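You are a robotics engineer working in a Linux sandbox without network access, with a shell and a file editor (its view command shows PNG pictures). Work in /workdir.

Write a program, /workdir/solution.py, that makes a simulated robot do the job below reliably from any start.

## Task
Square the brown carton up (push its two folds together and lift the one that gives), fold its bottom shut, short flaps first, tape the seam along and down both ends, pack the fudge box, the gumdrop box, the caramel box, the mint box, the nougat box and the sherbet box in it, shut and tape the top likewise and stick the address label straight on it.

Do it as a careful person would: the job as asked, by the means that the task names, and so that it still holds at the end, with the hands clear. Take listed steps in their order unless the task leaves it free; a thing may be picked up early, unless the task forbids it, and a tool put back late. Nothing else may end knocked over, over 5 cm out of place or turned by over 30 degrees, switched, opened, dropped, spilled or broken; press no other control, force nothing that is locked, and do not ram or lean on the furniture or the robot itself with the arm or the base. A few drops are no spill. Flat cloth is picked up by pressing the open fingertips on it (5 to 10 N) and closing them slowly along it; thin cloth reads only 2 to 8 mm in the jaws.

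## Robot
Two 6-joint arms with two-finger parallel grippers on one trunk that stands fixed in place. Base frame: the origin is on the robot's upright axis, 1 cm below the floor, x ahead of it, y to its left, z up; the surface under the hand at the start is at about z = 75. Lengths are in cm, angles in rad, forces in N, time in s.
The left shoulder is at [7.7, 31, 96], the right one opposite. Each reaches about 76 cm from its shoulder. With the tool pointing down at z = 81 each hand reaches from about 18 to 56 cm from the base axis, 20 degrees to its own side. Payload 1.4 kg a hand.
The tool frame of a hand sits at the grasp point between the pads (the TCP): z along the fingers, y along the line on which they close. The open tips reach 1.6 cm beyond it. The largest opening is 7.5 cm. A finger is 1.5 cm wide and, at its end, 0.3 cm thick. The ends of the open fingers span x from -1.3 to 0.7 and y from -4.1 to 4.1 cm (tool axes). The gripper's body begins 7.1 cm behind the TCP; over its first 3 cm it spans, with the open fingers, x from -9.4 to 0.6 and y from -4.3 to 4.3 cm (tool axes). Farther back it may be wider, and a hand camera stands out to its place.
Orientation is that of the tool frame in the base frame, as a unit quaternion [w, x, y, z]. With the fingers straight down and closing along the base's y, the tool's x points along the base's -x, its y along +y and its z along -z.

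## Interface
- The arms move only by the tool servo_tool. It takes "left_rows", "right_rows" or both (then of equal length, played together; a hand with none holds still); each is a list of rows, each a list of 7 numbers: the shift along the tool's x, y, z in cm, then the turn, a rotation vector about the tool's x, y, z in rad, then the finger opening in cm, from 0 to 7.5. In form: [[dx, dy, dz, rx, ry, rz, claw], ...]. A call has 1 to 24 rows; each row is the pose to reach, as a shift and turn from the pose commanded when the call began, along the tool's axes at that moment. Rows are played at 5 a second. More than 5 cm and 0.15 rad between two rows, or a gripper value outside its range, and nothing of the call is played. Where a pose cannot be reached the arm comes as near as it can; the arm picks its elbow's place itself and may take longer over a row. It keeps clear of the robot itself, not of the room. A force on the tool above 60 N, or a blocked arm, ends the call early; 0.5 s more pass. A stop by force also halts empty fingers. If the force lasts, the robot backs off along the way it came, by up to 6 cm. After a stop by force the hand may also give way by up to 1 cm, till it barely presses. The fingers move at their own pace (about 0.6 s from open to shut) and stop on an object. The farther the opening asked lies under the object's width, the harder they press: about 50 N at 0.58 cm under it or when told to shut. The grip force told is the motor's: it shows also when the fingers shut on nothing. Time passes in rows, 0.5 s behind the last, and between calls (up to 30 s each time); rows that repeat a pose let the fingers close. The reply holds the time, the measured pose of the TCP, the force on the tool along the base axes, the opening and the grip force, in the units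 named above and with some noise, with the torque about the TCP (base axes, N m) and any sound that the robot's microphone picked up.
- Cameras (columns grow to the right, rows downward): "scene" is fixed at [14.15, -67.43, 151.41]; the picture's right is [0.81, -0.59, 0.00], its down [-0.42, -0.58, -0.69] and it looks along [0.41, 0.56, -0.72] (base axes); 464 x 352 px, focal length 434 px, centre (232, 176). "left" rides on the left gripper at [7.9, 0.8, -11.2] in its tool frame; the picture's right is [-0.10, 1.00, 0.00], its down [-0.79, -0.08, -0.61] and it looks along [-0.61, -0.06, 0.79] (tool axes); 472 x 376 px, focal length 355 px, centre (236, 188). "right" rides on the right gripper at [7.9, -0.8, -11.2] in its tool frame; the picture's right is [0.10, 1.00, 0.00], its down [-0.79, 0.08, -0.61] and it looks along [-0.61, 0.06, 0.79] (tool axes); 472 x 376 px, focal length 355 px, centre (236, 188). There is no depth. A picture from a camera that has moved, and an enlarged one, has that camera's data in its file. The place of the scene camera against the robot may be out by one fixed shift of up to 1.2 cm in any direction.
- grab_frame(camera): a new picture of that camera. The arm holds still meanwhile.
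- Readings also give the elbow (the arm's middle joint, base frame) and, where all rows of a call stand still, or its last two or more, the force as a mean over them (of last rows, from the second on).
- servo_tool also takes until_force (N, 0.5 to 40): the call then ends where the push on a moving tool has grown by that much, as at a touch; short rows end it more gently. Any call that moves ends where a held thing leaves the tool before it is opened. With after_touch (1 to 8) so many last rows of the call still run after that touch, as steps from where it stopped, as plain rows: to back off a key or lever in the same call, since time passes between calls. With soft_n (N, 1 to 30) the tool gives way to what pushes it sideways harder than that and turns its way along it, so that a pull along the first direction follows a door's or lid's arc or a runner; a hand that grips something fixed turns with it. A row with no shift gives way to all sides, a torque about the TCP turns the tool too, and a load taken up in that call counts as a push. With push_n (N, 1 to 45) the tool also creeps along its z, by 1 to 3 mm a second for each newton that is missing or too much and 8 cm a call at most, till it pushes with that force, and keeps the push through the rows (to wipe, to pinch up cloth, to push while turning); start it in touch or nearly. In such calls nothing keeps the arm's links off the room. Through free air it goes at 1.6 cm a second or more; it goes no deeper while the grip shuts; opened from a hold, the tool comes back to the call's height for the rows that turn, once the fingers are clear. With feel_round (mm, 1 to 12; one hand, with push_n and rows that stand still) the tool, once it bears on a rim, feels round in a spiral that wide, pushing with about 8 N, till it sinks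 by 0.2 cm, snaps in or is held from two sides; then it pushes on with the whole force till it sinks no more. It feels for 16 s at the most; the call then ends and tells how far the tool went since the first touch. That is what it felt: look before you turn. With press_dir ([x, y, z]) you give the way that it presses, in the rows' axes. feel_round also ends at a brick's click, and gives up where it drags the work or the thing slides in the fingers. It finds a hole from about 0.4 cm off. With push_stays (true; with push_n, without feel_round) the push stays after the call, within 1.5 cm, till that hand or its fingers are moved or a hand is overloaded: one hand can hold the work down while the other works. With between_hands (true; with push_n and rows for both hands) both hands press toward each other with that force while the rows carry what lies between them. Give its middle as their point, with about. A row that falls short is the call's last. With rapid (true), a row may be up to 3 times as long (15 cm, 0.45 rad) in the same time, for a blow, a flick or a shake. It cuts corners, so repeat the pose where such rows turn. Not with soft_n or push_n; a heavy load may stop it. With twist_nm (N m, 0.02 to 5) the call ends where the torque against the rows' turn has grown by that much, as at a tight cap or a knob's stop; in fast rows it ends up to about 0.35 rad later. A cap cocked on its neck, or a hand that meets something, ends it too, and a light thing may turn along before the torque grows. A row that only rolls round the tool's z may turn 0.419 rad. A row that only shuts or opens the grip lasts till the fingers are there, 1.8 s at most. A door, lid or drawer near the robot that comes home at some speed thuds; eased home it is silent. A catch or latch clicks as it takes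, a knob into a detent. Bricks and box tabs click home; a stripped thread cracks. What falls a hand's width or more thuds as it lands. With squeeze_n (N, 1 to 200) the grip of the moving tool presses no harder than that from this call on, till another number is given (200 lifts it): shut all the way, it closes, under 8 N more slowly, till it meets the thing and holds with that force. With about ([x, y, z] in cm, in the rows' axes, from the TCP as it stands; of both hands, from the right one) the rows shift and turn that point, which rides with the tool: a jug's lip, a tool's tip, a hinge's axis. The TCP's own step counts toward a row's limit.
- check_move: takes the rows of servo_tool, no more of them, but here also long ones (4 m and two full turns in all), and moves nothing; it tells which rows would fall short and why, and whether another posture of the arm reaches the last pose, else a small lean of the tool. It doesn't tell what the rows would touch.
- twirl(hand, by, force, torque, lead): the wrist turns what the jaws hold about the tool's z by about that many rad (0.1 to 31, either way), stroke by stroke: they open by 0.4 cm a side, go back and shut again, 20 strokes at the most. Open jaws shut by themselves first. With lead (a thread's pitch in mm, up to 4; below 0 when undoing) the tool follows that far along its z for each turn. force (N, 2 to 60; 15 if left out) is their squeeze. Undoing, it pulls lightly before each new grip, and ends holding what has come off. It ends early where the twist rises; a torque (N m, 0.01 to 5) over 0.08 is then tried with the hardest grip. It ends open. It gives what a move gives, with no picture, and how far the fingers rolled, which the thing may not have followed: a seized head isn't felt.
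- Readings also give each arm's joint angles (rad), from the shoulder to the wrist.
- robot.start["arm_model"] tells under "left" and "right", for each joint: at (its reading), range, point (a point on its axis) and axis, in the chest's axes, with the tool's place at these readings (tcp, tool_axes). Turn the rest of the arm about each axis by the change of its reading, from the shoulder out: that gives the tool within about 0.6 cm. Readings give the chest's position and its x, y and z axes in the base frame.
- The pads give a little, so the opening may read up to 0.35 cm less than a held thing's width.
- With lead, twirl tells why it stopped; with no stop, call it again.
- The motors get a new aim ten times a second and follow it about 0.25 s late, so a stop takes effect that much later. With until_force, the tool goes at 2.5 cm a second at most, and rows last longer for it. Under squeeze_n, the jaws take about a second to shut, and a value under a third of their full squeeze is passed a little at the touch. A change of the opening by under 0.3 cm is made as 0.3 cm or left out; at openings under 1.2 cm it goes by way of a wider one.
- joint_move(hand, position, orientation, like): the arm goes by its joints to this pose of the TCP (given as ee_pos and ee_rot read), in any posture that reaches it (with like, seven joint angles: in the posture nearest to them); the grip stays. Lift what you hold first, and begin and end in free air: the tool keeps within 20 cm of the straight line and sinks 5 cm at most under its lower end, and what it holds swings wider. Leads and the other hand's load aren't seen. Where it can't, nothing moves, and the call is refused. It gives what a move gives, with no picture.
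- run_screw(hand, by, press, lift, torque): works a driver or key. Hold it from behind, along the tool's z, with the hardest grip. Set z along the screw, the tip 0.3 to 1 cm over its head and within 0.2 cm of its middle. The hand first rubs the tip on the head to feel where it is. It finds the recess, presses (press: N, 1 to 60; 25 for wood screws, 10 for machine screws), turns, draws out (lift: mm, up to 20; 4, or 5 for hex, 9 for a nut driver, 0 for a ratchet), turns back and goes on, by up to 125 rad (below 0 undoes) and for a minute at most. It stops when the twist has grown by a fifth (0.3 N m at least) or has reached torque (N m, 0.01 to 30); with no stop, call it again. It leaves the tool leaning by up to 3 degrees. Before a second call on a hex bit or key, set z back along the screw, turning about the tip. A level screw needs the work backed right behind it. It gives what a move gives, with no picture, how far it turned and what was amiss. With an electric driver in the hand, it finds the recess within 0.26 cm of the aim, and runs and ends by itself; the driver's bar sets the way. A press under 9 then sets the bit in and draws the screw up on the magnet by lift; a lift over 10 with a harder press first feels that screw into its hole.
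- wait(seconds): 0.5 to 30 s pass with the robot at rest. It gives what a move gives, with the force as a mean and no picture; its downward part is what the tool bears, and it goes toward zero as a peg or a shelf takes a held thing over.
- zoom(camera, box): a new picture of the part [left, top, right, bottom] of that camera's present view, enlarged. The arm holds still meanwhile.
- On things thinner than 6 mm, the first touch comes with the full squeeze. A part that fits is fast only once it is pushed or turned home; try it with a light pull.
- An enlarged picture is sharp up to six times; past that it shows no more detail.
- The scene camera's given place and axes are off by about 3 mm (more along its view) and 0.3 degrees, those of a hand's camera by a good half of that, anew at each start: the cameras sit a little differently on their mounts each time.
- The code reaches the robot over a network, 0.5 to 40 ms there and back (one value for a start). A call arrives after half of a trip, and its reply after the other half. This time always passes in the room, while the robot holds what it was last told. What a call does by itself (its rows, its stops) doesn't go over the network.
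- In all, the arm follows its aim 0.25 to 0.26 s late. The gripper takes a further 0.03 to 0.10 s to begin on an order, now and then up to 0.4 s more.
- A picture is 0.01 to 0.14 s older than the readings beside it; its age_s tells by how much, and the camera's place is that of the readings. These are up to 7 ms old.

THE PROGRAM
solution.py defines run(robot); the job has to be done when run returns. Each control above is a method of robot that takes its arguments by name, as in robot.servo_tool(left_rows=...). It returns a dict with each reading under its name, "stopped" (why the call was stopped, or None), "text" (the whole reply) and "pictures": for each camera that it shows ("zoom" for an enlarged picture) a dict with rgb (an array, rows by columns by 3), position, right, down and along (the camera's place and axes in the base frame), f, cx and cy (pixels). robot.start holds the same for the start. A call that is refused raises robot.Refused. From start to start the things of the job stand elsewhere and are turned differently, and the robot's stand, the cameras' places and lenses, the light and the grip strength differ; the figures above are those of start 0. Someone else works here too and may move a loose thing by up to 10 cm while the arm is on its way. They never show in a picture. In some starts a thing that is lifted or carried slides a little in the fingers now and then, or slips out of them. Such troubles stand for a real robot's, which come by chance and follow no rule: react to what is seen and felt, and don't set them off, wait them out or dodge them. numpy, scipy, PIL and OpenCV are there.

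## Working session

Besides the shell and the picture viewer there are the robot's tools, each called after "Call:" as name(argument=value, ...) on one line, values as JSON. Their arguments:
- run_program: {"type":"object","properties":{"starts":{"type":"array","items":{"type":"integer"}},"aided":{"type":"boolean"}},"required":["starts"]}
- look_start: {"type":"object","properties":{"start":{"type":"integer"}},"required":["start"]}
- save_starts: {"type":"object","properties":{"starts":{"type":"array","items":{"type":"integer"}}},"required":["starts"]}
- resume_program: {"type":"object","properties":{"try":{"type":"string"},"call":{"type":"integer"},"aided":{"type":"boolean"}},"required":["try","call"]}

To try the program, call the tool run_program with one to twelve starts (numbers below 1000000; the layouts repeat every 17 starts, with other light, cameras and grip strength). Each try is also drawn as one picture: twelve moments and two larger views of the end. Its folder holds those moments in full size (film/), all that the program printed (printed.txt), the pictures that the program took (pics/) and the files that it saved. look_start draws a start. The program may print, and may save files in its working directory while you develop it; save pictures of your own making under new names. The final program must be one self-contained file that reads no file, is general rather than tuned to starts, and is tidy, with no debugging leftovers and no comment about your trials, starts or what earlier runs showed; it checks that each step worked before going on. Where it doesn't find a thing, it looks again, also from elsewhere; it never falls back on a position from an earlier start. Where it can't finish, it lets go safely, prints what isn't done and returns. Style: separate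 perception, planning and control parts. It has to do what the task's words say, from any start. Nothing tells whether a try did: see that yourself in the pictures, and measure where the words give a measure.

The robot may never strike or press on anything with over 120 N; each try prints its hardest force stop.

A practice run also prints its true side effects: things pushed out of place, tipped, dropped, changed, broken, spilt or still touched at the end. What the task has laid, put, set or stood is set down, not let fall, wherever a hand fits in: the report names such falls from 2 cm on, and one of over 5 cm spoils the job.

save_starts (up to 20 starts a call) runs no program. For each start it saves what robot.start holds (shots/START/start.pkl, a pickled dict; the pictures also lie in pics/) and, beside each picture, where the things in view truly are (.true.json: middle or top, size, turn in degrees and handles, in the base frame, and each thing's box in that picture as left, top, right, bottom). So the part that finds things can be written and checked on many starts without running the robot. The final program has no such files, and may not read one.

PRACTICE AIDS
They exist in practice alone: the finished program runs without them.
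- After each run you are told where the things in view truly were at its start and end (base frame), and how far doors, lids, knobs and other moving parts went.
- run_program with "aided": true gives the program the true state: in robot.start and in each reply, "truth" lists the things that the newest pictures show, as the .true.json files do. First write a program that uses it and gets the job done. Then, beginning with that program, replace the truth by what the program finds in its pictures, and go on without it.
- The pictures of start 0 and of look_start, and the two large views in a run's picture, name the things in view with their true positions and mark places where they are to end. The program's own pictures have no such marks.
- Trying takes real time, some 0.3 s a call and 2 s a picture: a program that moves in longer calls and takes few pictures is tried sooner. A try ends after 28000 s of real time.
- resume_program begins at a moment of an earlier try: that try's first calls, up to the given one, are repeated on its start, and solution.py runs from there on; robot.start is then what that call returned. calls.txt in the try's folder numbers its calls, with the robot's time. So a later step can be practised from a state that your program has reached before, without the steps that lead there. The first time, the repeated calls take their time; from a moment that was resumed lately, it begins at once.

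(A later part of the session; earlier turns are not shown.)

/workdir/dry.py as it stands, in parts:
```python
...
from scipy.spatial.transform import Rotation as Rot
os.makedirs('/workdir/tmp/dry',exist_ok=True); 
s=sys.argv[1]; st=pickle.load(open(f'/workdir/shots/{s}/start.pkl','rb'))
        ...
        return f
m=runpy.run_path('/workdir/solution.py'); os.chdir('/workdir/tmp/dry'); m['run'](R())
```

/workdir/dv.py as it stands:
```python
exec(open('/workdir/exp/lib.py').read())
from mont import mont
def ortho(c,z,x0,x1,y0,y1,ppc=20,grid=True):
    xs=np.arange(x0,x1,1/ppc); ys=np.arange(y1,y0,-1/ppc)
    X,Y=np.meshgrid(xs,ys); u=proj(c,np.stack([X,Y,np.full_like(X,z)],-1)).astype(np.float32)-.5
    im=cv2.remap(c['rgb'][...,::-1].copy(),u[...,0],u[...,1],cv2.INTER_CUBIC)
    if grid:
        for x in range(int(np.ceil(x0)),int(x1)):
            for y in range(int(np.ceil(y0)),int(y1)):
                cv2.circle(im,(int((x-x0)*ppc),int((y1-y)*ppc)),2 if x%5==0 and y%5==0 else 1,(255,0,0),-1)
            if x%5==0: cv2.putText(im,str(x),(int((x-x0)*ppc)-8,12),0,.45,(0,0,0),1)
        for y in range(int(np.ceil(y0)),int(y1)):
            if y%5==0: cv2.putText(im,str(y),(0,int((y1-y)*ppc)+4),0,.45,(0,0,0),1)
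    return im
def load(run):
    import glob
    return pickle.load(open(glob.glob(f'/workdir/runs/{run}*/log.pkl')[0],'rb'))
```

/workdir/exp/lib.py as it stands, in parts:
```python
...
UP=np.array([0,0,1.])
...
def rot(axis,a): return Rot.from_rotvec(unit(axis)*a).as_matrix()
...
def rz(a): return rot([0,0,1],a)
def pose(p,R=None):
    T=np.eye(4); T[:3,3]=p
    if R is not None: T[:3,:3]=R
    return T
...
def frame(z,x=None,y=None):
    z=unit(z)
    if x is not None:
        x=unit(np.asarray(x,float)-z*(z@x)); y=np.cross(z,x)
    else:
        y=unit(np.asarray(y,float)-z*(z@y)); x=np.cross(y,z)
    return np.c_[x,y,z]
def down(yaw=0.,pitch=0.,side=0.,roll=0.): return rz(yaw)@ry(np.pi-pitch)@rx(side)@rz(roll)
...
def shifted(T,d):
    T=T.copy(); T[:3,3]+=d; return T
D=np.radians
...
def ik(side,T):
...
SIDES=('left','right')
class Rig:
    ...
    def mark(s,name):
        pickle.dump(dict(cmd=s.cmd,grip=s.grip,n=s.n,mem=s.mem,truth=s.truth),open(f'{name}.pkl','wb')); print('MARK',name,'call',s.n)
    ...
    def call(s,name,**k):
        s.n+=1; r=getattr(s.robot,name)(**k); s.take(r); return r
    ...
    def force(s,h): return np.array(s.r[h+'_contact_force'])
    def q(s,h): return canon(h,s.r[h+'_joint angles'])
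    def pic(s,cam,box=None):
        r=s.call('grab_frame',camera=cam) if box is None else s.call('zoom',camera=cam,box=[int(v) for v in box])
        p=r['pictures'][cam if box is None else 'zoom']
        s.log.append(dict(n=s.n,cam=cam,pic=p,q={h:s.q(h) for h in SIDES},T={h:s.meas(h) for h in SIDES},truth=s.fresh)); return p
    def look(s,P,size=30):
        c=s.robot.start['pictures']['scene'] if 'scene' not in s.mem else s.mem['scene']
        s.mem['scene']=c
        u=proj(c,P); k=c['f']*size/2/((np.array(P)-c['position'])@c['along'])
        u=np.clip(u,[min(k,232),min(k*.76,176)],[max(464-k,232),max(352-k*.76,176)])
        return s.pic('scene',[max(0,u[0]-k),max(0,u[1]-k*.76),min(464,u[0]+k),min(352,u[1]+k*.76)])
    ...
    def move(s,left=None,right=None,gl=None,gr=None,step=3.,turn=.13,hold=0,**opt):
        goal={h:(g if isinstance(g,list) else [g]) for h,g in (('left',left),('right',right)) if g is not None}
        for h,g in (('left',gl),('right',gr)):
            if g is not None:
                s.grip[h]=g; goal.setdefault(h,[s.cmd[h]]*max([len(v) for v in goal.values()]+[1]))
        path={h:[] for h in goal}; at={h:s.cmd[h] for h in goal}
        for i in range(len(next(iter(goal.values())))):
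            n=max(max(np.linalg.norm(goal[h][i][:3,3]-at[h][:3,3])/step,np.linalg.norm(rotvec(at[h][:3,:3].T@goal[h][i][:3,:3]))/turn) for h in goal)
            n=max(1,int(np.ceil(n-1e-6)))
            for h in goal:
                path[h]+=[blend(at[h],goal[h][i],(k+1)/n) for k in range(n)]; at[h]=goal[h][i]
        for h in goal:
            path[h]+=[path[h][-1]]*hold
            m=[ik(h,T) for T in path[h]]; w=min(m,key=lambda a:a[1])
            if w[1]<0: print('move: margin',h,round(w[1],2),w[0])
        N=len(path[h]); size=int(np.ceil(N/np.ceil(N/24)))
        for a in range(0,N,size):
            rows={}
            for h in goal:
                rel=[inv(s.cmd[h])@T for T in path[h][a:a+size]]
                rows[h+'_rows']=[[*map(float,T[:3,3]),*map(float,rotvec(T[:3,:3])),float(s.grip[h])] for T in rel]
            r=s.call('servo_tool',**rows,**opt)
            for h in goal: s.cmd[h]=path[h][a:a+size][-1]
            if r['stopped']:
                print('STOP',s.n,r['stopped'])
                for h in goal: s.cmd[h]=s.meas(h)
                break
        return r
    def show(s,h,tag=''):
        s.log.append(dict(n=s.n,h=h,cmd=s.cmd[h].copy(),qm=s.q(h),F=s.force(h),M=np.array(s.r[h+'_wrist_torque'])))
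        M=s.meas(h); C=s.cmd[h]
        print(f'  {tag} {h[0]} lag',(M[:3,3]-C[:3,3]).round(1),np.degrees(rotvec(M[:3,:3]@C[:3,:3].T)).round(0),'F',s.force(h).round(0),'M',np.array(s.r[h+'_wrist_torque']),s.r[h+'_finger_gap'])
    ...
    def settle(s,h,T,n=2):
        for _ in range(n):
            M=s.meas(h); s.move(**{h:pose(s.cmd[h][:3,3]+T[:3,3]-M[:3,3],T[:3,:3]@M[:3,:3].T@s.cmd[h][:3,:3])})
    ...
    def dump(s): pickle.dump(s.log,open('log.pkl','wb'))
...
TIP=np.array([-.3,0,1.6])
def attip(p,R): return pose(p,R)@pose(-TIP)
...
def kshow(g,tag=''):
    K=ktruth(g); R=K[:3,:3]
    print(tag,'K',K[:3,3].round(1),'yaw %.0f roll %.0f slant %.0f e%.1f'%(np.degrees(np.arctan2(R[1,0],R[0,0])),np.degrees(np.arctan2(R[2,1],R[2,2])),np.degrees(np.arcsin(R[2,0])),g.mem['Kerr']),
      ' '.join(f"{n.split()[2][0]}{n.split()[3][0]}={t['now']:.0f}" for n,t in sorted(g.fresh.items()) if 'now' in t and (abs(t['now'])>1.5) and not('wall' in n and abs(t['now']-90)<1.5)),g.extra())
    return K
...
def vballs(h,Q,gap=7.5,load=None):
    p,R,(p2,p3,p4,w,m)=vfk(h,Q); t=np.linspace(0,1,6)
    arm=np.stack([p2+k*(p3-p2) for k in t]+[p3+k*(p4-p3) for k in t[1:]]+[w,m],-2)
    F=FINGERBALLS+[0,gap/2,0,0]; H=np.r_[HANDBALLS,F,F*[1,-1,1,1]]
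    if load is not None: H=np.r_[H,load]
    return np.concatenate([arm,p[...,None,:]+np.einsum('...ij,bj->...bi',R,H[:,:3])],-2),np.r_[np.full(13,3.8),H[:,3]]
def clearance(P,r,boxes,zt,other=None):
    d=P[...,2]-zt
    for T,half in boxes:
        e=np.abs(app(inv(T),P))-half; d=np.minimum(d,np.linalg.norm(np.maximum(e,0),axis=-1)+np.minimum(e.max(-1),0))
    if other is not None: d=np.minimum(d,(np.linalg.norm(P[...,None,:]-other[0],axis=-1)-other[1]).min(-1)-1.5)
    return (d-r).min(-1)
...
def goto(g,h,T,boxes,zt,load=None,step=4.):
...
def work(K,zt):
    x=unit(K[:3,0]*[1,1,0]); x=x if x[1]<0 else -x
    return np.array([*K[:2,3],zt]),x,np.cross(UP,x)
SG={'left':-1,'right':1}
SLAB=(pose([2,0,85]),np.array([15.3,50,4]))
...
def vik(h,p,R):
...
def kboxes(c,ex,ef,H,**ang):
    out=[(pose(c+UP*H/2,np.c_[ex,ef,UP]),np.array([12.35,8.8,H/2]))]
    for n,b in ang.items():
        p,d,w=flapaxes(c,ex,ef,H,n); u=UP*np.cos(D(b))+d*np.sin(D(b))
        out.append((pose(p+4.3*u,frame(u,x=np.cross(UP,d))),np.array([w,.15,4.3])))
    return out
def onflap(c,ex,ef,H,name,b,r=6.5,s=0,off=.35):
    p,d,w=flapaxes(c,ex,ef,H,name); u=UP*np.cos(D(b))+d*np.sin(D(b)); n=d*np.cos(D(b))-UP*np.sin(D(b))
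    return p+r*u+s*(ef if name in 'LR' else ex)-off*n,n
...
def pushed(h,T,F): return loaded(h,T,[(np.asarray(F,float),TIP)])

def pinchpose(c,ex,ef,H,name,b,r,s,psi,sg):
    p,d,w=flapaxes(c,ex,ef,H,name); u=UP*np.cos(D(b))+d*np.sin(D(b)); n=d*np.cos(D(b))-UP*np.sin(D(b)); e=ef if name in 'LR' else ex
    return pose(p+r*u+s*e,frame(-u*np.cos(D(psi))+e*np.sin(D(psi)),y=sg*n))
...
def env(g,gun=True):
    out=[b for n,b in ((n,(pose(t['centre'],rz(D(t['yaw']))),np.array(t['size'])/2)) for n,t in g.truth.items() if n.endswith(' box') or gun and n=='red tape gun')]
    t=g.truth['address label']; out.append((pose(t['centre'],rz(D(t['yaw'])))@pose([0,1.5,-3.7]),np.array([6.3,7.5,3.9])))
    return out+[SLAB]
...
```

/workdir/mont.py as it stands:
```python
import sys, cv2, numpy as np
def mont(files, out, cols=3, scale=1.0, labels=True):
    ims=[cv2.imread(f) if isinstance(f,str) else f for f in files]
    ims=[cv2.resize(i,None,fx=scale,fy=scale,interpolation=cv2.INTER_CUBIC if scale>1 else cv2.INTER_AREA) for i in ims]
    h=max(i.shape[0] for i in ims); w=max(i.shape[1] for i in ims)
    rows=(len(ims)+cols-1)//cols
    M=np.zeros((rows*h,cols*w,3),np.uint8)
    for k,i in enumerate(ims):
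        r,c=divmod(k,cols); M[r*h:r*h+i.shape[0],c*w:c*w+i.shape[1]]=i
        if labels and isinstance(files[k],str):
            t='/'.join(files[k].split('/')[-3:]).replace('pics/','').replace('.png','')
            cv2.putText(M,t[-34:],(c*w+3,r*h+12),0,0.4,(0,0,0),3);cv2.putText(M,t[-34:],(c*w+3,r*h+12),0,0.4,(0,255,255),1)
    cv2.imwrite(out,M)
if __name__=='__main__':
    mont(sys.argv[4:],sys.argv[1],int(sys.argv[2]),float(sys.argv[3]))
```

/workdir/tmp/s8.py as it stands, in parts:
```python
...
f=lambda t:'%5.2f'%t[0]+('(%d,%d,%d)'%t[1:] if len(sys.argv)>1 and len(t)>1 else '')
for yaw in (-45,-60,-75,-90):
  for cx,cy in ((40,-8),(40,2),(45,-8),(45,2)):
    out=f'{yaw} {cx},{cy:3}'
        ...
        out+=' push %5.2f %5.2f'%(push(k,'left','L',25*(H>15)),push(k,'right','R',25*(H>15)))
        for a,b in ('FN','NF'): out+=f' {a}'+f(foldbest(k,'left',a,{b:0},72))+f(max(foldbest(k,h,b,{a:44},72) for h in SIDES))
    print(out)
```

```bash
cd /workdir; sed -i "s/foldbest(k,'left',a,{b:0},72))+f(max(foldbest(k,h,b,{a:44},72) for h in SIDES))/foldbest(k,'left',a,{b:0},48))+f(foldbest(k,'left',b,{a:90},48))/; s/for yaw in (-45,-60,-75,-90)/for yaw in (-35,-45,-60,-75)/; s/(40,-8),(40,2),(45,-8),(45,2)/(41,-10),(41,0),(45,-10),(45,0)/" tmp/s8.py; python3 tmp/s8.py v | sed 's/ L[^p]*push/ push/'
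```

```text
-35 41,-10 | push  0.18  0.05 F 0.59(70,-11,-1) 0.78(50,-5,1) N 0.52(70,-11,1) 0.66(60,-9,-1) | push  0.12 -0.01 F 0.40(70,-9,-1) 0.75(40,-9,1) N 0.13(50,-11,1) 0.65(60,-5,-1)
-35 41,  0 | push  0.18  0.05 F 0.40(70,-9,-1) 0.78(50,-5,1) N 0.39(60,-11,1) 0.73(50,-5,-1) | push  0.12 -0.01 F 0.31(60,-11,-1) 0.75(40,-5,1) N 0.13(10,-11,1) 0.71(50,-5,-1)
-35 45,-10 | push  0.18  0.03 F 0.67(70,-11,-1) 0.80(60,-9,1) N 0.61(70,-11,1) 0.74(60,-9,-1) | push  0.12 -0.05 F 0.45(70,-11,-1) 0.78(50,-9,1) N 0.28(80,-5,1) 0.72(60,-9,-1)
-35 45,  0 | push  0.18  0.03 F 0.41(70,-11,-1) 0.78(50,-5,1) N 0.40(70,-9,1) 0.78(50,-9,-1) | push  0.12 -0.05 F 0.39(60,-11,-1) 0.78(50,-5,1) N 0.22(60,-11,1) 0.78(50,-5,-1)
-45 41,-10 | push  0.17  0.07 F 0.54(70,-11,-1) 0.78(50,-11,1) N 0.52(70,-11,1) 0.80(60,-9,-1) | push  0.12  0.05 F 0.40(70,-9,-1) 0.78(50,-5,1) N 0.14(50,-11,1) 0.78(50,-9,-1)
-45 41,  0 | push  0.17  0.10 F 0.39(60,-11,-1) 0.76(50,-5,1) N 0.39(70,-9,1) 0.78(50,-5,-1) | push  0.12  0.05 F 0.25(60,-11,-1) 0.70(50,-5,1) N 0.17(0,-11,1) 0.75(40,-5,-1)
-45 45,-10 | push  0.17  0.07 F 0.62(70,-11,-1) 0.80(60,-9,1) N 0.62(70,-11,1) 0.80(60,-11,-1) | push  0.12 -0.00 F 0.44(70,-11,-1) 0.78(50,-11,1) N 0.39(60,-11,1) 0.78(50,-9,-1)
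-45 45,  0 | push  0.17  0.07 F 0.40(70,-9,-1) 0.72(50,-5,1) N 0.45(70,-11,1) 0.78(50,-5,-1) | push  0.12  0.02 F 0.35(60,-11,-1) 0.72(50,-5,1) N 0.39(60,-11,1) 0.75(40,-5,-1)
-60 41,-10 | push  0.19  0.12 F 0.51(70,-11,-1) 0.72(60,-9,1) N 0.59(70,-11,1) 0.78(50,-5,-1) | push  0.12  0.06 F 0.40(70,-9,-1) 0.67(50,-5,1) N 0.39(60,-11,1) 0.78(50,-5,-1)
-60 41,  0 | push  0.19  0.15 F 0.39(60,-11,-1) 0.55(60,-5,1) N 0.44(70,-11,1) 0.70(50,-5,-1) | push  0.12  0.10 F 0.23(70,-9,-1) 0.59(30,0,1) N 0.35(60,-11,1) 0.71(30,-5,-1)
-60 45,-10 | push  0.19  0.12 F 0.62(70,-11,-1) 0.73(70,-9,1) N 0.66(70,-11,1) 0.80(60,-9,-1) | push  0.12  0.05 F 0.42(70,-11,-1) 0.67(60,-9,1) N 0.44(70,-11,1) 0.78(50,-9,-1)
-60 45,  0 | push  0.19  0.12 F 0.42(80,-9,-1) 0.52(40,-5,1) N 0.48(70,-11,1) 0.78(50,-5,-1) | push  0.12  0.10 F 0.36(70,-9,-1) 0.52(40,-5,1) N 0.39(60,-11,1) 0.75(40,-5,-1)
-75 41,-10 | push  0.17  0.16 F 0.59(70,-11,-1) 0.48(60,-5,1) N 0.48(80,-9,1) 0.76(50,-9,-1) | push  0.11  0.08 F 0.43(70,-11,-1) 0.51(40,-5,1) N 0.40(70,-11,1) 0.78(50,-5,-1)
-75 41,  0 | push  0.17  0.17 F 0.40(70,-9,-1) 0.41(50,-5,1) N 0.31(60,-11,1) 0.65(50,-5,-1) | push  0.11  0.12 F 0.37(70,-9,-1) 0.42(50,-11,1) N 0.31(60,-11,1) 0.64(40,-5,-1)
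-75 45,-10 | push  0.17  0.16 F 0.57(70,-11,-1) 0.53(80,-9,1) N 0.53(80,-9,1) 0.73(60,-9,-1) | push  0.11  0.07 F 0.51(70,-11,-1) 0.46(50,-5,1) N 0.43(80,-9,1) 0.78(50,-9,-1)
-75 45,  0 | push  0.17  0.16 F 0.40(70,-9,-1) 0.33(60,-5,1) N 0.31(60,-11,1) 0.64(60,-5,-1) | push  0.11  0.09 F 0.40(70,-9,-1) 0.41(50,-9,1) N 0.31(60,-11,1) 0.69(50,-5,-1)
```

```bash
cd /workdir
cat > tmp/s9.py <<'E'
import sys; sys.path.insert(0,'/workdir')
from dv import *
from dv import _c
zt=74
def sq(k,h,ways):
    c,ex,ef,H=k; C=_c; pts=np.array([c+SG[h]*12.35*ex+f*ef+z*UP for f,z,_,_ in ways])
    q,m=vik(h,pts[:,None]-C@TIP,C[None]); m=m.min(0); i=np.where(m>0)[0]; B,r=vballs(h,q[:,i],0); keep=np.ones(len(r),bool); keep[[0,1,23,28]]=False
    d=np.min([clearance(B[j][:,keep],r[keep],[SLAB,(pose(c+fc*ef+zc/2*UP,np.c_[ex,ef,UP]),np.array([12.35,13,zc/2]))],zt) for j,(_,_,fc,zc) in enumerate(ways)],0)
    sc=np.minimum(m[i],.1+.5*d); j=sc.argmax(); return '%5.2f (m %.2f d %.2f) '%(sc[j],m[i[j]],d[j])+str((np.c_[ex,ef,UP].T@C[i[j]])[:,[2,0]].T.round(1)).replace('\n','')
for yaw in (-50,-65,-80):
  for cx,cy in ((42,-10),(45,-10),(43,-2)):
    c=np.array([cx,cy,zt]); ex=rz(D(yaw))[:,0]; ef=np.cross(UP,ex); k=(c,ex,ef,18.75)
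    print(yaw,cx,cy,*[h[0]+sq(k,h,[(-5,10.5,0,19),(-9,16,-5,24),(-5,17,0,25),(2,13.5,2,18),(-2,4.5,0,18),(3,9.5,3,25)]) for h in SIDES])
E
python3 tmp/s9.py
```

```text
-50 42 -10 l 0.34 (m 0.39 d 0.49) [[ 0.9 -0.  -0.5] [-0.4  0.5 -0.8]] r 0.17 (m 0.20 d 0.15) [[-0.5  0.8 -0.2] [-0.8 -0.6  0. ]]
-50 45 -10 l 0.38 (m 0.47 d 0.57) [[ 0.9 -0.2 -0.4] [-0.5 -0.3 -0.8]] r 0.17 (m 0.20 d 0.15) [[-0.5  0.8 -0.2] [-0.8 -0.6  0. ]]
-50 43 -2 l 0.29 (m 0.30 d 0.39) [[ 0.8 -0.5 -0.2] [-0.5 -0.9  0. ]] r 0.30 (m 0.37 d 0.41) [[-0.7  0.6 -0.4] [-0.7 -0.5  0.4]]
-65 42 -10 l 0.38 (m 0.45 d 0.57) [[ 0.9 -0.3 -0.3] [-0.5 -0.7 -0.5]] r 0.35 (m 0.40 d 0.51) [[-0.7  0.4 -0.5] [-0.7 -0.4  0.6]]
-65 45 -10 l 0.42 (m 0.50 d 0.64) [[ 0.9 -0.2 -0.3] [-0.4 -0.6 -0.7]] r 0.35 (m 0.36 d 0.51) [[-0.7  0.4 -0.5] [-0.7 -0.4  0.6]]
-65 43 -2 l 0.37 (m 0.38 d 0.55) [[ 0.9 -0.1 -0.4] [-0.4 -0.7 -0.6]] r 0.40 (m 0.49 d 0.61) [[-0.8  0.3 -0.5] [-0.6 -0.5  0.6]]
-80 42 -10 l 0.43 (m 0.47 d 0.67) [[ 0.9  0.  -0.3] [ 0.1 -0.9  0.3]] r 0.44 (m 0.44 d 0.68) [[-0.8  0.2 -0.5] [-0.5 -0.4  0.7]]
-80 45 -10 l 0.46 (m 0.47 d 0.72) [[ 1.   0.  -0.2] [ 0.  -1.  -0. ]] r 0.42 (m 0.42 d 0.64) [[-0.8  0.3 -0.4] [-0.5 -0.7  0.5]]
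-80 43 -2 l 0.42 (m 0.43 d 0.64) [[ 0.9  0.1 -0.4] [ 0.2 -0.9  0.4]] r 0.45 (m 0.48 d 0.70) [[-0.8  0.2 -0.5] [-0.5 -0.4  0.8]]
```

```bash
cd /workdir; cat >> exp/lib.py <<'E'

def choose(h,pts,boxes,zt,gap=0,other=None,pref=None,skip=(0,1,23,28),C=_c,w=.5,cap=.4):
    pts=np.array(pts); q,m=vik(h,pts[:,None]-C@TIP,C[None]); m=m.min(0); i=np.where(m>0)[0]; B,r=vballs(h,q[:,i],gap); keep=np.ones(len(r),bool); keep[list(skip)]=False
    d=np.min([clearance(B[j][:,keep],r[keep],b,zt,other) for j,b in enumerate(boxes)],0)
    sc=np.minimum(cap,np.minimum(m[i],.1+w*d))+(0 if pref is None else pref(C[i])); j=sc.argmax(); print(' choose',h[0],'m %.2f d %.1f'%(m[i[j]],d[j]),C[i[j]][:,2].round(1)); return C[i[j]]
def oth(g,h):
    o='left' if h=='right' else 'right'; return vballs(o,g.q(o),g.grip[o],g.mem.get('load_'+o))
E
cat > exp/e20.py <<'E'
def run(robot):
    g=Rig(robot,'/workdir/runs/027_start13/m3.pkl'); zt=73.1; H=18.75
    c,ex,ef=work(g.mem['K'],zt); k=(c,ex,ef,H); park=pose([30,-35,99],down(0,D(30)))
    g.move(**{h:shifted(g.cmd[h],5*UP+3*SG[h]*ex) for h in SIDES},gl=4)
    box=env(g)+kboxes(*k,L=64,R=64,N=0,F=0); goto(g,'right',park,box,zt)
    ex2=rz(D(-50))[:,0]; k2=(np.array([41.5,-10,zt]),ex2,np.cross(UP,ex2),H)
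    F=lambda k,b=0,r=7.4:pinchpose(*k,'F',b,r,-10,60,-1)
    print([ik('left',T)[1] for T in (F(k),F(k2),F(k)@pose([0,0,-4]))])
    goto(g,'left',F(k)@pose([0,0,-4]),box,zt); g.move(left=F(k)); g.move(gl=0)
    g.move(left=[shifted(F(k),.6*UP),shifted(F(k2),.6*UP),F(k2)],step=1,turn=.06); g.move(gl=4); g.move(left=g.cmd['left']@pose([0,0,-4]))
    g.pic('scene'); c,ex,ef=work(kshow(g,'moved'),zt); k=(c,ex,ef,H); g.mark('m1'); box=env(g)+kboxes(*k,L=64,R=64,N=0,F=0)
    sole=lambda z,be=43:attip(c-6*ex-2.5*ef+(H+z)*UP,frame(-ex*np.sin(D(be))-UP*np.cos(D(be)),x=-ex))
    goto(g,'right',sole(10),box,zt); g.settle('right',sole(10),1); off=g.cmd['right'][:3,3]-sole(10)[:3,3]
    for z,be in ((1,43),(-.5,43),(-1.5,43)):
        g.move(right=pushed('right',shifted(sole(z,be),off),-5*UP),step=1.5); g.pic('scene'); kshow(g,(z,be)); g.show('right')
    g.look(c+20*UP,50)
    F=lambda b,r=7.4:pinchpose(*k,'F',b,r,-10,65,-1)
    g.move(left=F(0)); g.move(gl=0); g.move(left=[F(b) for b in (12,24,36,50)],step=1,turn=.08); kshow(g,'F50')
    g.move(right=sole(10),step=2); kshow(g,'sole off')
    bs=(35,55,72,90); C=[onflap(*k,'F',b,6.3,4) for b in bs]
    R=choose('right',[p for p,_ in C],[kboxes(*k,F=max(b,48),N=0) for b in bs],zt,other=oth(g,'right'),pref=lambda C:-.2*C[:,2,2])
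    P=[pushed('right',attip(p,R),n*f) for (p,n),f in zip(C,(0,1,4,10))]
    goto(g,'right',P[0],env(g)+kboxes(*k,F=48,N=0),zt); g.move(right=P[1],step=1); g.move(gl=4); g.move(left=F(50)@pose([0,0,-5])); kshow(g,'handed')
    g.move(right=P[2:],step=1); g.pic('scene'); c,ex,ef=work(kshow(g,'F down'),zt); k=(c,ex,ef,H); g.look(c+20*UP,50)
    N=lambda b,r=7.4:pinchpose(*k,'N',b,r,-8,50,1); box=env(g)+kboxes(*k,N=0)
    goto(g,'left',N(0)@pose([0,0,-4]),box,zt); g.move(left=N(0)); g.move(gl=0); g.move(left=[N(b) for b in (12,24,36,50)],step=1,turn=.08); kshow(g,'N50'); g.call('wait',seconds=3)
    g.move(left=N(30),step=1); g.move(gl=4); g.move(left=N(30)@pose([0,0,-5])); g.move(gl=0); kshow(g,'N free')
    bs=(12,40,65,90); C=[onflap(*k,'N',b,6.3,-6) for b in bs]
    R=choose('left',[p for p,_ in C],[kboxes(*k,N=max(b,30)) for b in bs],zt,other=oth(g,'left'),pref=lambda C:-.2*C[:,2,2])
    Q=[pushed('left',attip(p,R),n*f) for (p,n),f in zip(C,(0,2,4,8))]
    goto(g,'left',Q[0],env(g)+kboxes(*k,N=30),zt); g.move(left=Q[1:],step=1); kshow(g,'N down'); g.call('wait',seconds=5); g.look(c+20*UP,50)
    g.move(left=Q[2::-1],right=P[2::-1],step=1.5); g.pic('scene'); kshow(g,'rest'); g.mark('m2'); g.dump()
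E
./mk exp/e20.py
```

```text
(no output)
```

Call:
resume_program(try="027_start13", call=89, aided=true)

```text
start 13: the program ran to its end; ended at 221 s after 45 calls; force stops 0; side effects: none; picture: runs/040_start13/film.png
truly, at the start (base frame, cm): brown carton middle [40.6, -4.5, 73.3], turned -95.0 degrees; fudge box middle [58.2, 24.9, 74.7], turned 73.0 degrees; brown carton inside top [36.2, -4.1, 81.9], turned -95.0 degrees; gumdrop box middle [30.4, 27.7, 74.4], turned 48.0 degrees; caramel box middle [35.7, 16.3, 74.6], turned -63.0 degrees; mint box middle [46.1, 28.1, 74.2], turned 93.0 degrees; nougat box middle [65.1, 12.2, 74.4], turned 136.0 degrees; sherbet box middle [58.8, -7.6, 74.5], turned -169.0 degrees; address label middle [55.5, -41.4, 80.6], turned -95.0 degrees; brown carton left bottom flap middle [32.0, -0.2, 74.0], turned to 0.0 degrees (shut 90.0, open 0.0); brown carton left wall middle [40.9, -1.0, 74.0], turned to 2.0 degrees (shut 90.0, open 0.0); brown carton front bottom flap middle [31.3, -3.7, 73.3], turned to 0.0 degrees (shut 90.0, open 0.0); brown carton back bottom flap middle [29.8, -20.6, 74.2], turned to 0.0 degrees (shut 90.0, open 0.0); brown carton left top flap middle [49.9, -1.7, 74.0], turned to 0.0 degrees (shut 90.0, open 0.0); brown carton right bottom flap middle [29.9, -24.1, 73.6], turned to -0.0 degrees (shut 90.0, open 0.0); brown carton back wall middle [39.2, -21.4, 74.2], turned to 178.0 degrees (shut 90.0, open 0.0)
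truly, at the end (base frame, cm): brown carton middle [39.6, -26.9, 86.7], turned -44.0 degrees; fudge box middle [58.2, 24.9, 74.7], turned 73.0 degrees; brown carton inside top [45.6, -20.7, 91.2], turned -44.0 degrees; gumdrop box middle [30.4, 27.7, 74.4], turned 48.0 degrees; caramel box middle [35.7, 16.3, 74.6], turned -63.0 degrees; mint box middle [46.1, 28.1, 74.2], turned 93.0 degrees; address label middle [55.5, -41.4, 80.6], turned -95.0 degrees; brown carton left bottom flap middle [39.8, -15.2, 93.3], turned to 63.6 degrees (shut 90.0, open 0.0); brown carton left wall middle [37.1, -12.4, 86.7], turned to 88.1 degrees (shut 90.0, open 0.0); brown carton back bottom flap middle [52.0, -14.9, 96.1], turned to 0.7 degrees (shut 90.0, open 0.0); brown carton front bottom flap middle [39.7, -26.9, 96.1], turned to 1.2 degrees (shut 90.0, open 0.0); brown carton left top flap middle [37.0, -12.4, 77.7], turned to -0.5 degrees (shut 90.0, open 0.0); brown carton back wall middle [52.0, -14.8, 86.7], turned to 91.9 degrees (shut 90.0, open 0.0); brown carton right bottom flap middle [51.8, -26.6, 93.2], turned to 64.8 degrees (shut 90.0, open 0.0); brown carton front top flap middle [39.7, -26.8, 77.4], turned to 1.8 degrees (shut 90.0, open 0.0); brown carton back top flap middle [52.0, -14.9, 77.4], turned to 1.0 degrees (shut 90.0, open 0.0)
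truly, parts that move: brown carton left bottom flap turns from 90 (shut) to 0 (open) degrees: 0 at the start, 0 to 64.1 on the way, 63.6 at the end; brown carton left wall turns from 90 (shut) to 0 (open) degrees: 2 at the start, 2 to 90 on the way, 88.1 at the end; brown carton front bottom flap turns from 90 (shut) to 0 (open) degrees: 0 at the start, -1.5 to 5.6 on the way, 1.2 at the end; brown carton back bottom flap turns from 90 (shut) to 0 (open) degrees: 0 at the start, -2.7 to 3.2 on the way, 0.7 at the end; brown carton left top flap turns from 90 (shut) to 0 (open) degrees: 0 at the start, -1 to 0.1 on the way, -0.5 at the end; brown carton right bottom flap turns from 90 (shut) to 0 (open) degrees: -0 at the start, -0 to 75.5 on the way, 64.8 at the end; brown carton back wall turns from 90 (shut) to 0 (open) degrees: 178 at the start, 90 to 178 on the way, 91.9 at the end; brown carton right wall turns from 90 (shut) to 0 (open) degrees: 87.7 at the start, 87.7 to 90 on the way, 88.1 at the end
[np.float64(-0.006599997678842584), np.float64(0.9681500401700833), np.float64(-0.13565298471147713)]
goto: margin left -0.13565298471147713 [-0.17  1.09  0.24  1.65  1.04  1.38]
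move: margin left -0.14 [-0.17  1.09  0.24  1.65  1.04  1.38]
move: margin left -0.07 [-0.21  1.1   0.24  1.57  1.03  1.31]
move: margin left -0.01 [-0.24  1.12  0.24  1.5   1.02  1.25]
move: margin left -0.03 [-0.24  1.11  0.24  1.51  1.02  1.25]
moved K [ 41.4 -10.5  86.7] yaw -51 roll -180 slant 0 e0.1 bb=3 lb=64 rb=65 
MARK m1 call 98
goto: margin right -0.27015000776508113 [ 0.26  0.67  1.03  1.81 -0.67  1.01]
move: margin right -0.27 [ 0.26  0.67  1.03  1.81 -0.67  1.01]
move: margin right -0.44 [ 0.29  0.71  1.2   1.98 -0.77  1.03]
move: margin right -0.36 [ 0.29  0.69  1.25  1.89 -0.75  1.04]
(1, 43) K [ 41.8 -10.5  86.7] yaw -51 roll -180 slant 0 e0.2 bb=2 bw=92 lb=64 lw=88 rb=67 rw=88 
   r lag [15.6 -0.4  3.6] [  4. -42.   2.] F [3. 1. 0.] M [-0.02  0.04  0.03] 0.0
(-0.5, 43) K [ 42.1 -10.6  86.7] yaw -51 roll -180 slant 0 e0.3 bb=2 bw=92 lb=64 lw=88 rb=69 rw=88 
   r lag [16.1 -0.4  4.8] [  4. -42.   3.] F [-4. -1. -1.] M [ 0.    0.05 -0.03] 0.0
(-1.5, 43) K [ 42.8 -10.6  86.7] yaw -52 roll -180 slant 0 e0.3 bw=92 lb=64 lw=88 rb=76 rw=88 
   r lag [16.8 -0.3  4.8] [  4. -42.   2.] F [-6.  0. -0.] M [-0.03  0.   -0.14] 0.0
F50 K [ 43.6 -11.   86.7] yaw -54 roll 180 slant -0 e0.3 bw=92 lb=64 lw=88 rb=73 rw=88 
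move: margin right -0.27 [ 0.26  0.67  1.03  1.81 -0.67  1.01]
sole off K [ 43.6 -11.   86.7] yaw -54 roll 180 slant -0 e0.3 bw=92 lb=64 lw=88 rb=73 rw=88 
 choose r m 0.27 d 0.4 [ 0.3  0.  -1. ]
move: margin right -0.22 [ 0.27  0.64  1.02  1.76 -0.66  0.98]
handed K [ 43.6 -11.   86.7] yaw -54 roll 180 slant -0 e0.3 bw=92 lb=64 lw=88 rb=73 rw=88 
F down K [ 43.6 -11.   86.7] yaw -54 roll 180 slant -0 e0.3 bw=92 lb=64 lw=88 rb=73 rw=88 
N50 K [ 49.  -14.2  91.1] yaw -51 roll 152 slant 13 e0.1 bb=3 fb=6 lb=64 rb=65 
N free K [ 49.3 -17.2  88.2] yaw -44 roll 168 slant 0 e0.2 bw=92 lb=64 lw=88 rb=65 rw=88 
 choose l m 0.32 d 0.5 [ 0.6  0.  -0.8]
route: slack left -1.1
N down K [ 49.3 -17.2  88.2] yaw -44 roll 168 slant 0 e0.2 bw=92 lb=64 lw=88 rb=65 rw=88 
rest K [ 45.8 -20.9  86.7] yaw -45 roll 180 slant -0 e0.2 bw=92 ft=2 lb=64 lw=88 rb=65 
MARK m2 call 134
```

```bash
cd /workdir; python3 - <<'E'
s=open('exp/lib.py').read()
s=s.replace("if w[1]<0: print('move: margin',h,round(w[1],2),w[0])","if w[1]<0: print('move: margin',h,round(w[1],2),w[0]); assert w[1]>-.06")
open('exp/lib.py','w').write(s)
s=open('exp/e20.py').read().split('\n')
i=[k for k,l in enumerate(s) if "g.mark('m1')" in l][0]
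s=['def run(robot):',"    g=Rig(robot,'/workdir/runs/040_start13/m1.pkl'); zt=73.1; H=18.75; c,ex,ef=work(g.mem['K'],zt); k=(c,ex,ef,H); box=env(g)+kboxes(*k,L=64,R=64,N=0,F=0)"]+s[i+1:]
s='\n'.join(s).replace("goto(g,'right',sole(10),box,zt); g.settle('right',sole(10),1); off=g.cmd['right'][:3,3]-sole(10)[:3,3]","goto(g,'right',sole(8,22),box,zt); g.settle('right',sole(8,22),1); off=g.cmd['right'][:3,3]-sole(8,22)[:3,3]; g.move(right=sole(4,33))").replace("g.move(right=sole(10),step=2)","g.move(right=[sole(4,30),sole(9,15)],step=2)")
s=s.replace("kshow(g,'F50')","kshow(g,'F50'); assert g.truth['brown carton back bottom flap']['now']>35")
open('exp/e21.py','w').write(s)
E
cat > dry2.py <<'E'
"""kinematic dry run of a resumed experiment: truth frozen at the mark"""
import sys,pickle,runpy,numpy as np,os
from scipy.spatial.transform import Rotation as Rot
S=pickle.load(open(sys.argv[1],'rb')); st=pickle.load(open('/workdir/shots/13/start.pkl','rb')); st['truth']=list(S['truth'].values())
src=open('/workdir/solution.py').read().replace("; assert g.truth","; 0 and g.truth").replace("assert w[1]>-.06","pass"); m={}; exec(src,m)
def put(r,h,T):
    r[h+'_ee_pos']=T[:3,3].tolist(); x,y,z,w=Rot.from_matrix(T[:3,:3]).as_quat(); r[h+'_ee_rot']=[w,x,y,z]; r[h+'_joint angles']=m['uncanon'](h,m['ik'](h,T)[0])
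for h in S['cmd']: put(st,h,S['cmd'][h])
class R:
    start=st
    def __init__(s): s.r=dict(st); s.T=dict(S['cmd'])
    def __getattr__(s,n):
        def f(**k):
            for h in s.T:
                if h+'_rows' in k: a=np.array(k[h+'_rows'][-1]); s.T[h]=s.T[h]@m['pose'](a[:3],Rot.from_rotvec(a[3:6]).as_matrix()); put(s.r,h,s.T[h])
            s.r['pictures']={**st['pictures'],'zoom':st['pictures']['scene']}; return dict(s.r)
        return f
m['kshow']=lambda g,t='':(print('-',t,end=' '),g.mem['K'])[1]; m['Rig'].show=lambda *a:0
os.chdir('/workdir/tmp/dry'); m['run'](R())
E
./mk exp/e21.py; python3 dry2.py runs/040_start13/m1.pkl
```

```text
goto: margin right -0.06528533771746647 [ 0.37  0.52  1.15  1.6  -0.36  1.23]
move: margin right -0.07 [ 0.37  0.52  1.15  1.6  -0.36  1.23]
move: margin right -0.07 [ 0.37  0.52  1.15  1.6  -0.36  1.23]
move: margin right -0.01 [ 0.34  0.55  1.23  1.54 -0.45  1.18]
- (1, 43) - (-0.5, 43) - (-1.5, 43) - F50 move: margin right -0.09 [ 0.42  0.49  1.1   1.62 -0.25  1.29]
- sole off  choose r m 0.27 d 0.4 [ 0.3  0.  -1. ]
move: margin right -0.06 [ 0.42  0.46  1.08  1.6  -0.25  1.25]
- handed - F down - N50 - N free  choose l m 1.06 d 0.3 [ 0.5 -0.5 -0.7]
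- N down - rest MARK m2 call 134
```

```bash
cd /workdir; python3 - <<'E'
s=open('exp/e21.py').read()
s=s.replace("frame(-ex*np.sin(D(be))-UP*np.cos(D(be)),x=-ex))","rot(ex,D(max(0,z)*1.3))@rz(D(-8))@frame(-ex*np.sin(D(be))-UP*np.cos(D(be)),x=-ex))").replace("-2.5*ef+(H+z)","+(-1.7+.2*max(z,0))*ef+(H+z)")
open('exp/e21.py','w').write(s)
E
./mk exp/e21.py; python3 dry2.py runs/040_start13/m1.pkl
```

```text
- (1, 43) - (-0.5, 43) - (-1.5, 43) - F50 - sole off  choose r m 0.27 d 0.4 [ 0.3  0.  -1. ]
- handed - F down - N50 - N free  choose l m 1.06 d 0.3 [ 0.5 -0.5 -0.7]
- N down - rest MARK m2 call 134
```

Call:
resume_program(try="040_start13", call=98, aided=true)

```text
start 13: the program ran to its end; ended at 221 s after 36 calls; force stops 0; side effects: parcel back bottom is still touched; parcel front bottom is still touched; picture: runs/041_start13/film.png
truly, at the start (base frame, cm): brown carton middle [40.6, -4.5, 73.3], turned -95.0 degrees; fudge box middle [58.2, 24.9, 74.7], turned 73.0 degrees; brown carton inside top [36.2, -4.1, 81.9], turned -95.0 degrees; gumdrop box middle [30.4, 27.7, 74.4], turned 48.0 degrees; caramel box middle [35.7, 16.3, 74.6], turned -63.0 degrees; mint box middle [46.1, 28.1, 74.2], turned 93.0 degrees; nougat box middle [65.1, 12.2, 74.4], turned 136.0 degrees; sherbet box middle [58.8, -7.6, 74.5], turned -169.0 degrees; address label middle [55.5, -41.4, 80.6], turned -95.0 degrees; brown carton left bottom flap middle [32.0, -0.2, 74.0], turned to 0.0 degrees (shut 90.0, open 0.0); brown carton left wall middle [40.9, -1.0, 74.0], turned to 2.0 degrees (shut 90.0, open 0.0); brown carton front bottom flap middle [31.3, -3.7, 73.3], turned to 0.0 degrees (shut 90.0, open 0.0); brown carton back bottom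 flap middle [29.8, -20.6, 74.2], turned to 0.0 degrees (shut 90.0, open 0.0); brown carton left top flap middle [49.9, -1.7, 74.0], turned to 0.0 degrees (shut 90.0, open 0.0); brown carton right bottom flap middle [29.9, -24.1, 73.6], turned to -0.0 degrees (shut 90.0, open 0.0); brown carton back wall middle [39.2, -21.4, 74.2], turned to 178.0 degrees (shut 90.0, open 0.0)
truly, at the end (base frame, cm): brown carton middle [40.2, -18.9, 87.1], turned -35.0 degrees; fudge box middle [58.2, 24.9, 74.7], turned 73.0 degrees; brown carton inside top [45.2, -11.7, 91.4], turned -35.0 degrees; gumdrop box middle [30.4, 27.7, 74.4], turned 48.0 degrees; caramel box middle [35.7, 16.3, 74.6], turned -63.0 degrees; mint box middle [46.1, 28.1, 74.2], turned 93.0 degrees; nougat box middle [65.1, 12.2, 74.4], turned 136.0 degrees; sherbet box middle [59.7, -7.0, 74.5], turned -159.0 degrees; address label middle [55.5, -41.4, 80.6], turned -95.0 degrees; brown carton back bottom flap middle [48.1, -6.9, 94.9], turned to 46.0 degrees (shut 90.0, open 0.0); brown carton right bottom flap middle [51.5, -16.2, 91.9], turned to 85.7 degrees (shut 90.0, open 0.0); brown carton left bottom flap middle [38.7, -7.0, 91.7], turned to 88.2 degrees (shut 90.0, open 0.0); brown carton front bottom flap middle [40.6, -18.2, 96.4], turned to 8.2 degrees (shut 90.0, open 0.0); brown carton left wall middle [35.0, -4.7, 86.9], turned to 91.3 degrees (shut 90.0, open 0.0); brown carton back wall middle [49.8, -4.5, 86.7], turned to 88.7 degrees (shut 90.0, open 0.0); brown carton right wall middle [55.0, -18.7, 86.9], turned to 91.3 degrees (shut 90.0, open 0.0)
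truly, parts that move: brown carton left bottom flap turns from 90 (shut) to 0 (open) degrees: 0 at the start, 0 to 102.7 on the way, 88.2 at the end; brown carton left wall turns from 90 (shut) to 0 (open) degrees: 2 at the start, 2 to 92.1 on the way, 91.3 at the end; brown carton front bottom flap turns from 90 (shut) to 0 (open) degrees: 0 at the start, -2.9 to 23.7 on the way, 8.2 at the end; brown carton back bottom flap turns from 90 (shut) to 0 (open) degrees: 0 at the start, -2.7 to 90.3 on the way, 46 at the end; brown carton left top flap turns from 90 (shut) to 0 (open) degrees: 0 at the start, 0 to 0.1 on the way, 0.1 at the end; brown carton right bottom flap turns from 90 (shut) to 0 (open) degrees: -0 at the start, -0 to 107.4 on the way, 85.7 at the end; brown carton back wall turns from 90 (shut) to 0 (open) degrees: 178 at the start, 87.8 to 178 on the way, 88.7 at the end; brown carton right wall turns from 90 (shut) to 0 (open) degrees: 87.7 at the start, 87.6 to 92.1 on the way, 91.3 at the end
(1, 43) K [ 41.4 -10.5  86.7] yaw -51 roll -180 slant 0 e0.1 bb=3 lb=88 rb=90 
   r lag [-0.   0.4  1.4] [ 1. -1. -0.] F [-1.  1.  3.] M [-0.09  0.01 -0.08] 0.0
(-0.5, 43) K [ 41.4 -10.5  86.7] yaw -51 roll -180 slant 0 e0.1 bb=3 lb=97 rb=99 
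   r lag [0.1 0.5 1.8] [ 2. -1. -0.] F [1. 1. 4.] M [-0.18 -0.09 -0.02] 0.0
(-1.5, 43) K [ 41.4 -10.5  86.7] yaw -51 roll -180 slant 0 e0.1 bb=3 lb=103 rb=105 
   r lag [0.1 0.6 2.2] [ 2. -1. -0.] F [-0.  1.  6.] M [-0.17 -0.12 -0.03] 0.0
F50 K [42.9 -9.6 87. ] yaw -44 roll -180 slant 1 e0.3 bb=45 bw=92 fb=-3 lb=103 lw=88 rb=107 rw=88 ['the right forearm leant on something, up to 16 N']
sole off K [ 43.3 -10.8  87.7] yaw -44 roll -178 slant 4 e0.1 bb=48 lb=87 rb=87 ['the right forearm leant on something, up to 14 N']
 choose r m 0.27 d 0.4 [ 0.3  0.  -1. ]
handed K [ 42.6 -10.3  86.7] yaw -45 roll 180 slant 0 e0.1 bb=53 lb=88 rb=87 
F down K [ 42.4 -10.4  86.7] yaw -45 roll 180 slant 0 e0.1 bb=90 lb=90 rb=90 
N50 K [ 44.2 -12.1  86.7] yaw -32 roll 180 slant 0 e0.3 bb=90 bw=88 fb=24 lb=90 lw=92 rb=90 rw=92 
N free K [ 44.3 -12.4  86.7] yaw -31 roll 180 slant 0 e0.3 bb=90 bw=88 fb=8 lb=90 lw=92 rb=90 rw=92 
 choose l m 0.20 d 0.2 [ 0.6 -0.3 -0.7]
N down K [ 44.4 -12.3  86.7] yaw -31 roll 180 slant 0 e0.3 bb=90 bw=88 fb=8 lb=94 lw=92 rb=90 rw=92 
rest K [ 45.  -11.7  86.9] yaw -35 roll 179 slant 0 e0.2 bb=46 fb=8 lb=88 rb=86 
MARK m2 call 134
```

```bash
cd /workdir; ls runs/041_start13/film | head -20; python3 mont.py tmp/m.png 3 1.1 $(ls runs/041_start13/pics/*zoom.png | tail -3) $(ls runs/041_start13/film/* | sed -n '8p;9p;10p'); tail -22 runs/041_start13/calls.txt | cut -c1-150
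```

```text
00_133s.png
01_144s.png
02_152s.png
03_159s.png
04_166s.png
05_167s.png
06_181s.png
07_186s.png
08_199s.png
09_213s.png
10_221s.png
11_221s.png
113 180.9 s servo_tool
114 182.1 s servo_tool
115 183.2 s servo_tool
116 184.2 s servo_tool
117 186.3 s servo_tool
118 186.4 s grab_frame
119 186.4 s zoom
120 189.8 s servo_tool
121 190.8 s servo_tool
122 191.7 s servo_tool
123 195.1 s servo_tool
124 198.6 s wait
125 199.8 s servo_tool
126 200.9 s servo_tool
127 201.9 s servo_tool
128 203.0 s servo_tool
129 209.0 s servo_tool
130 212.7 s servo_tool
131 218.3 s wait
132 218.3 s zoom
133 220.9 s servo_tool
134 220.9 s grab_frame
```

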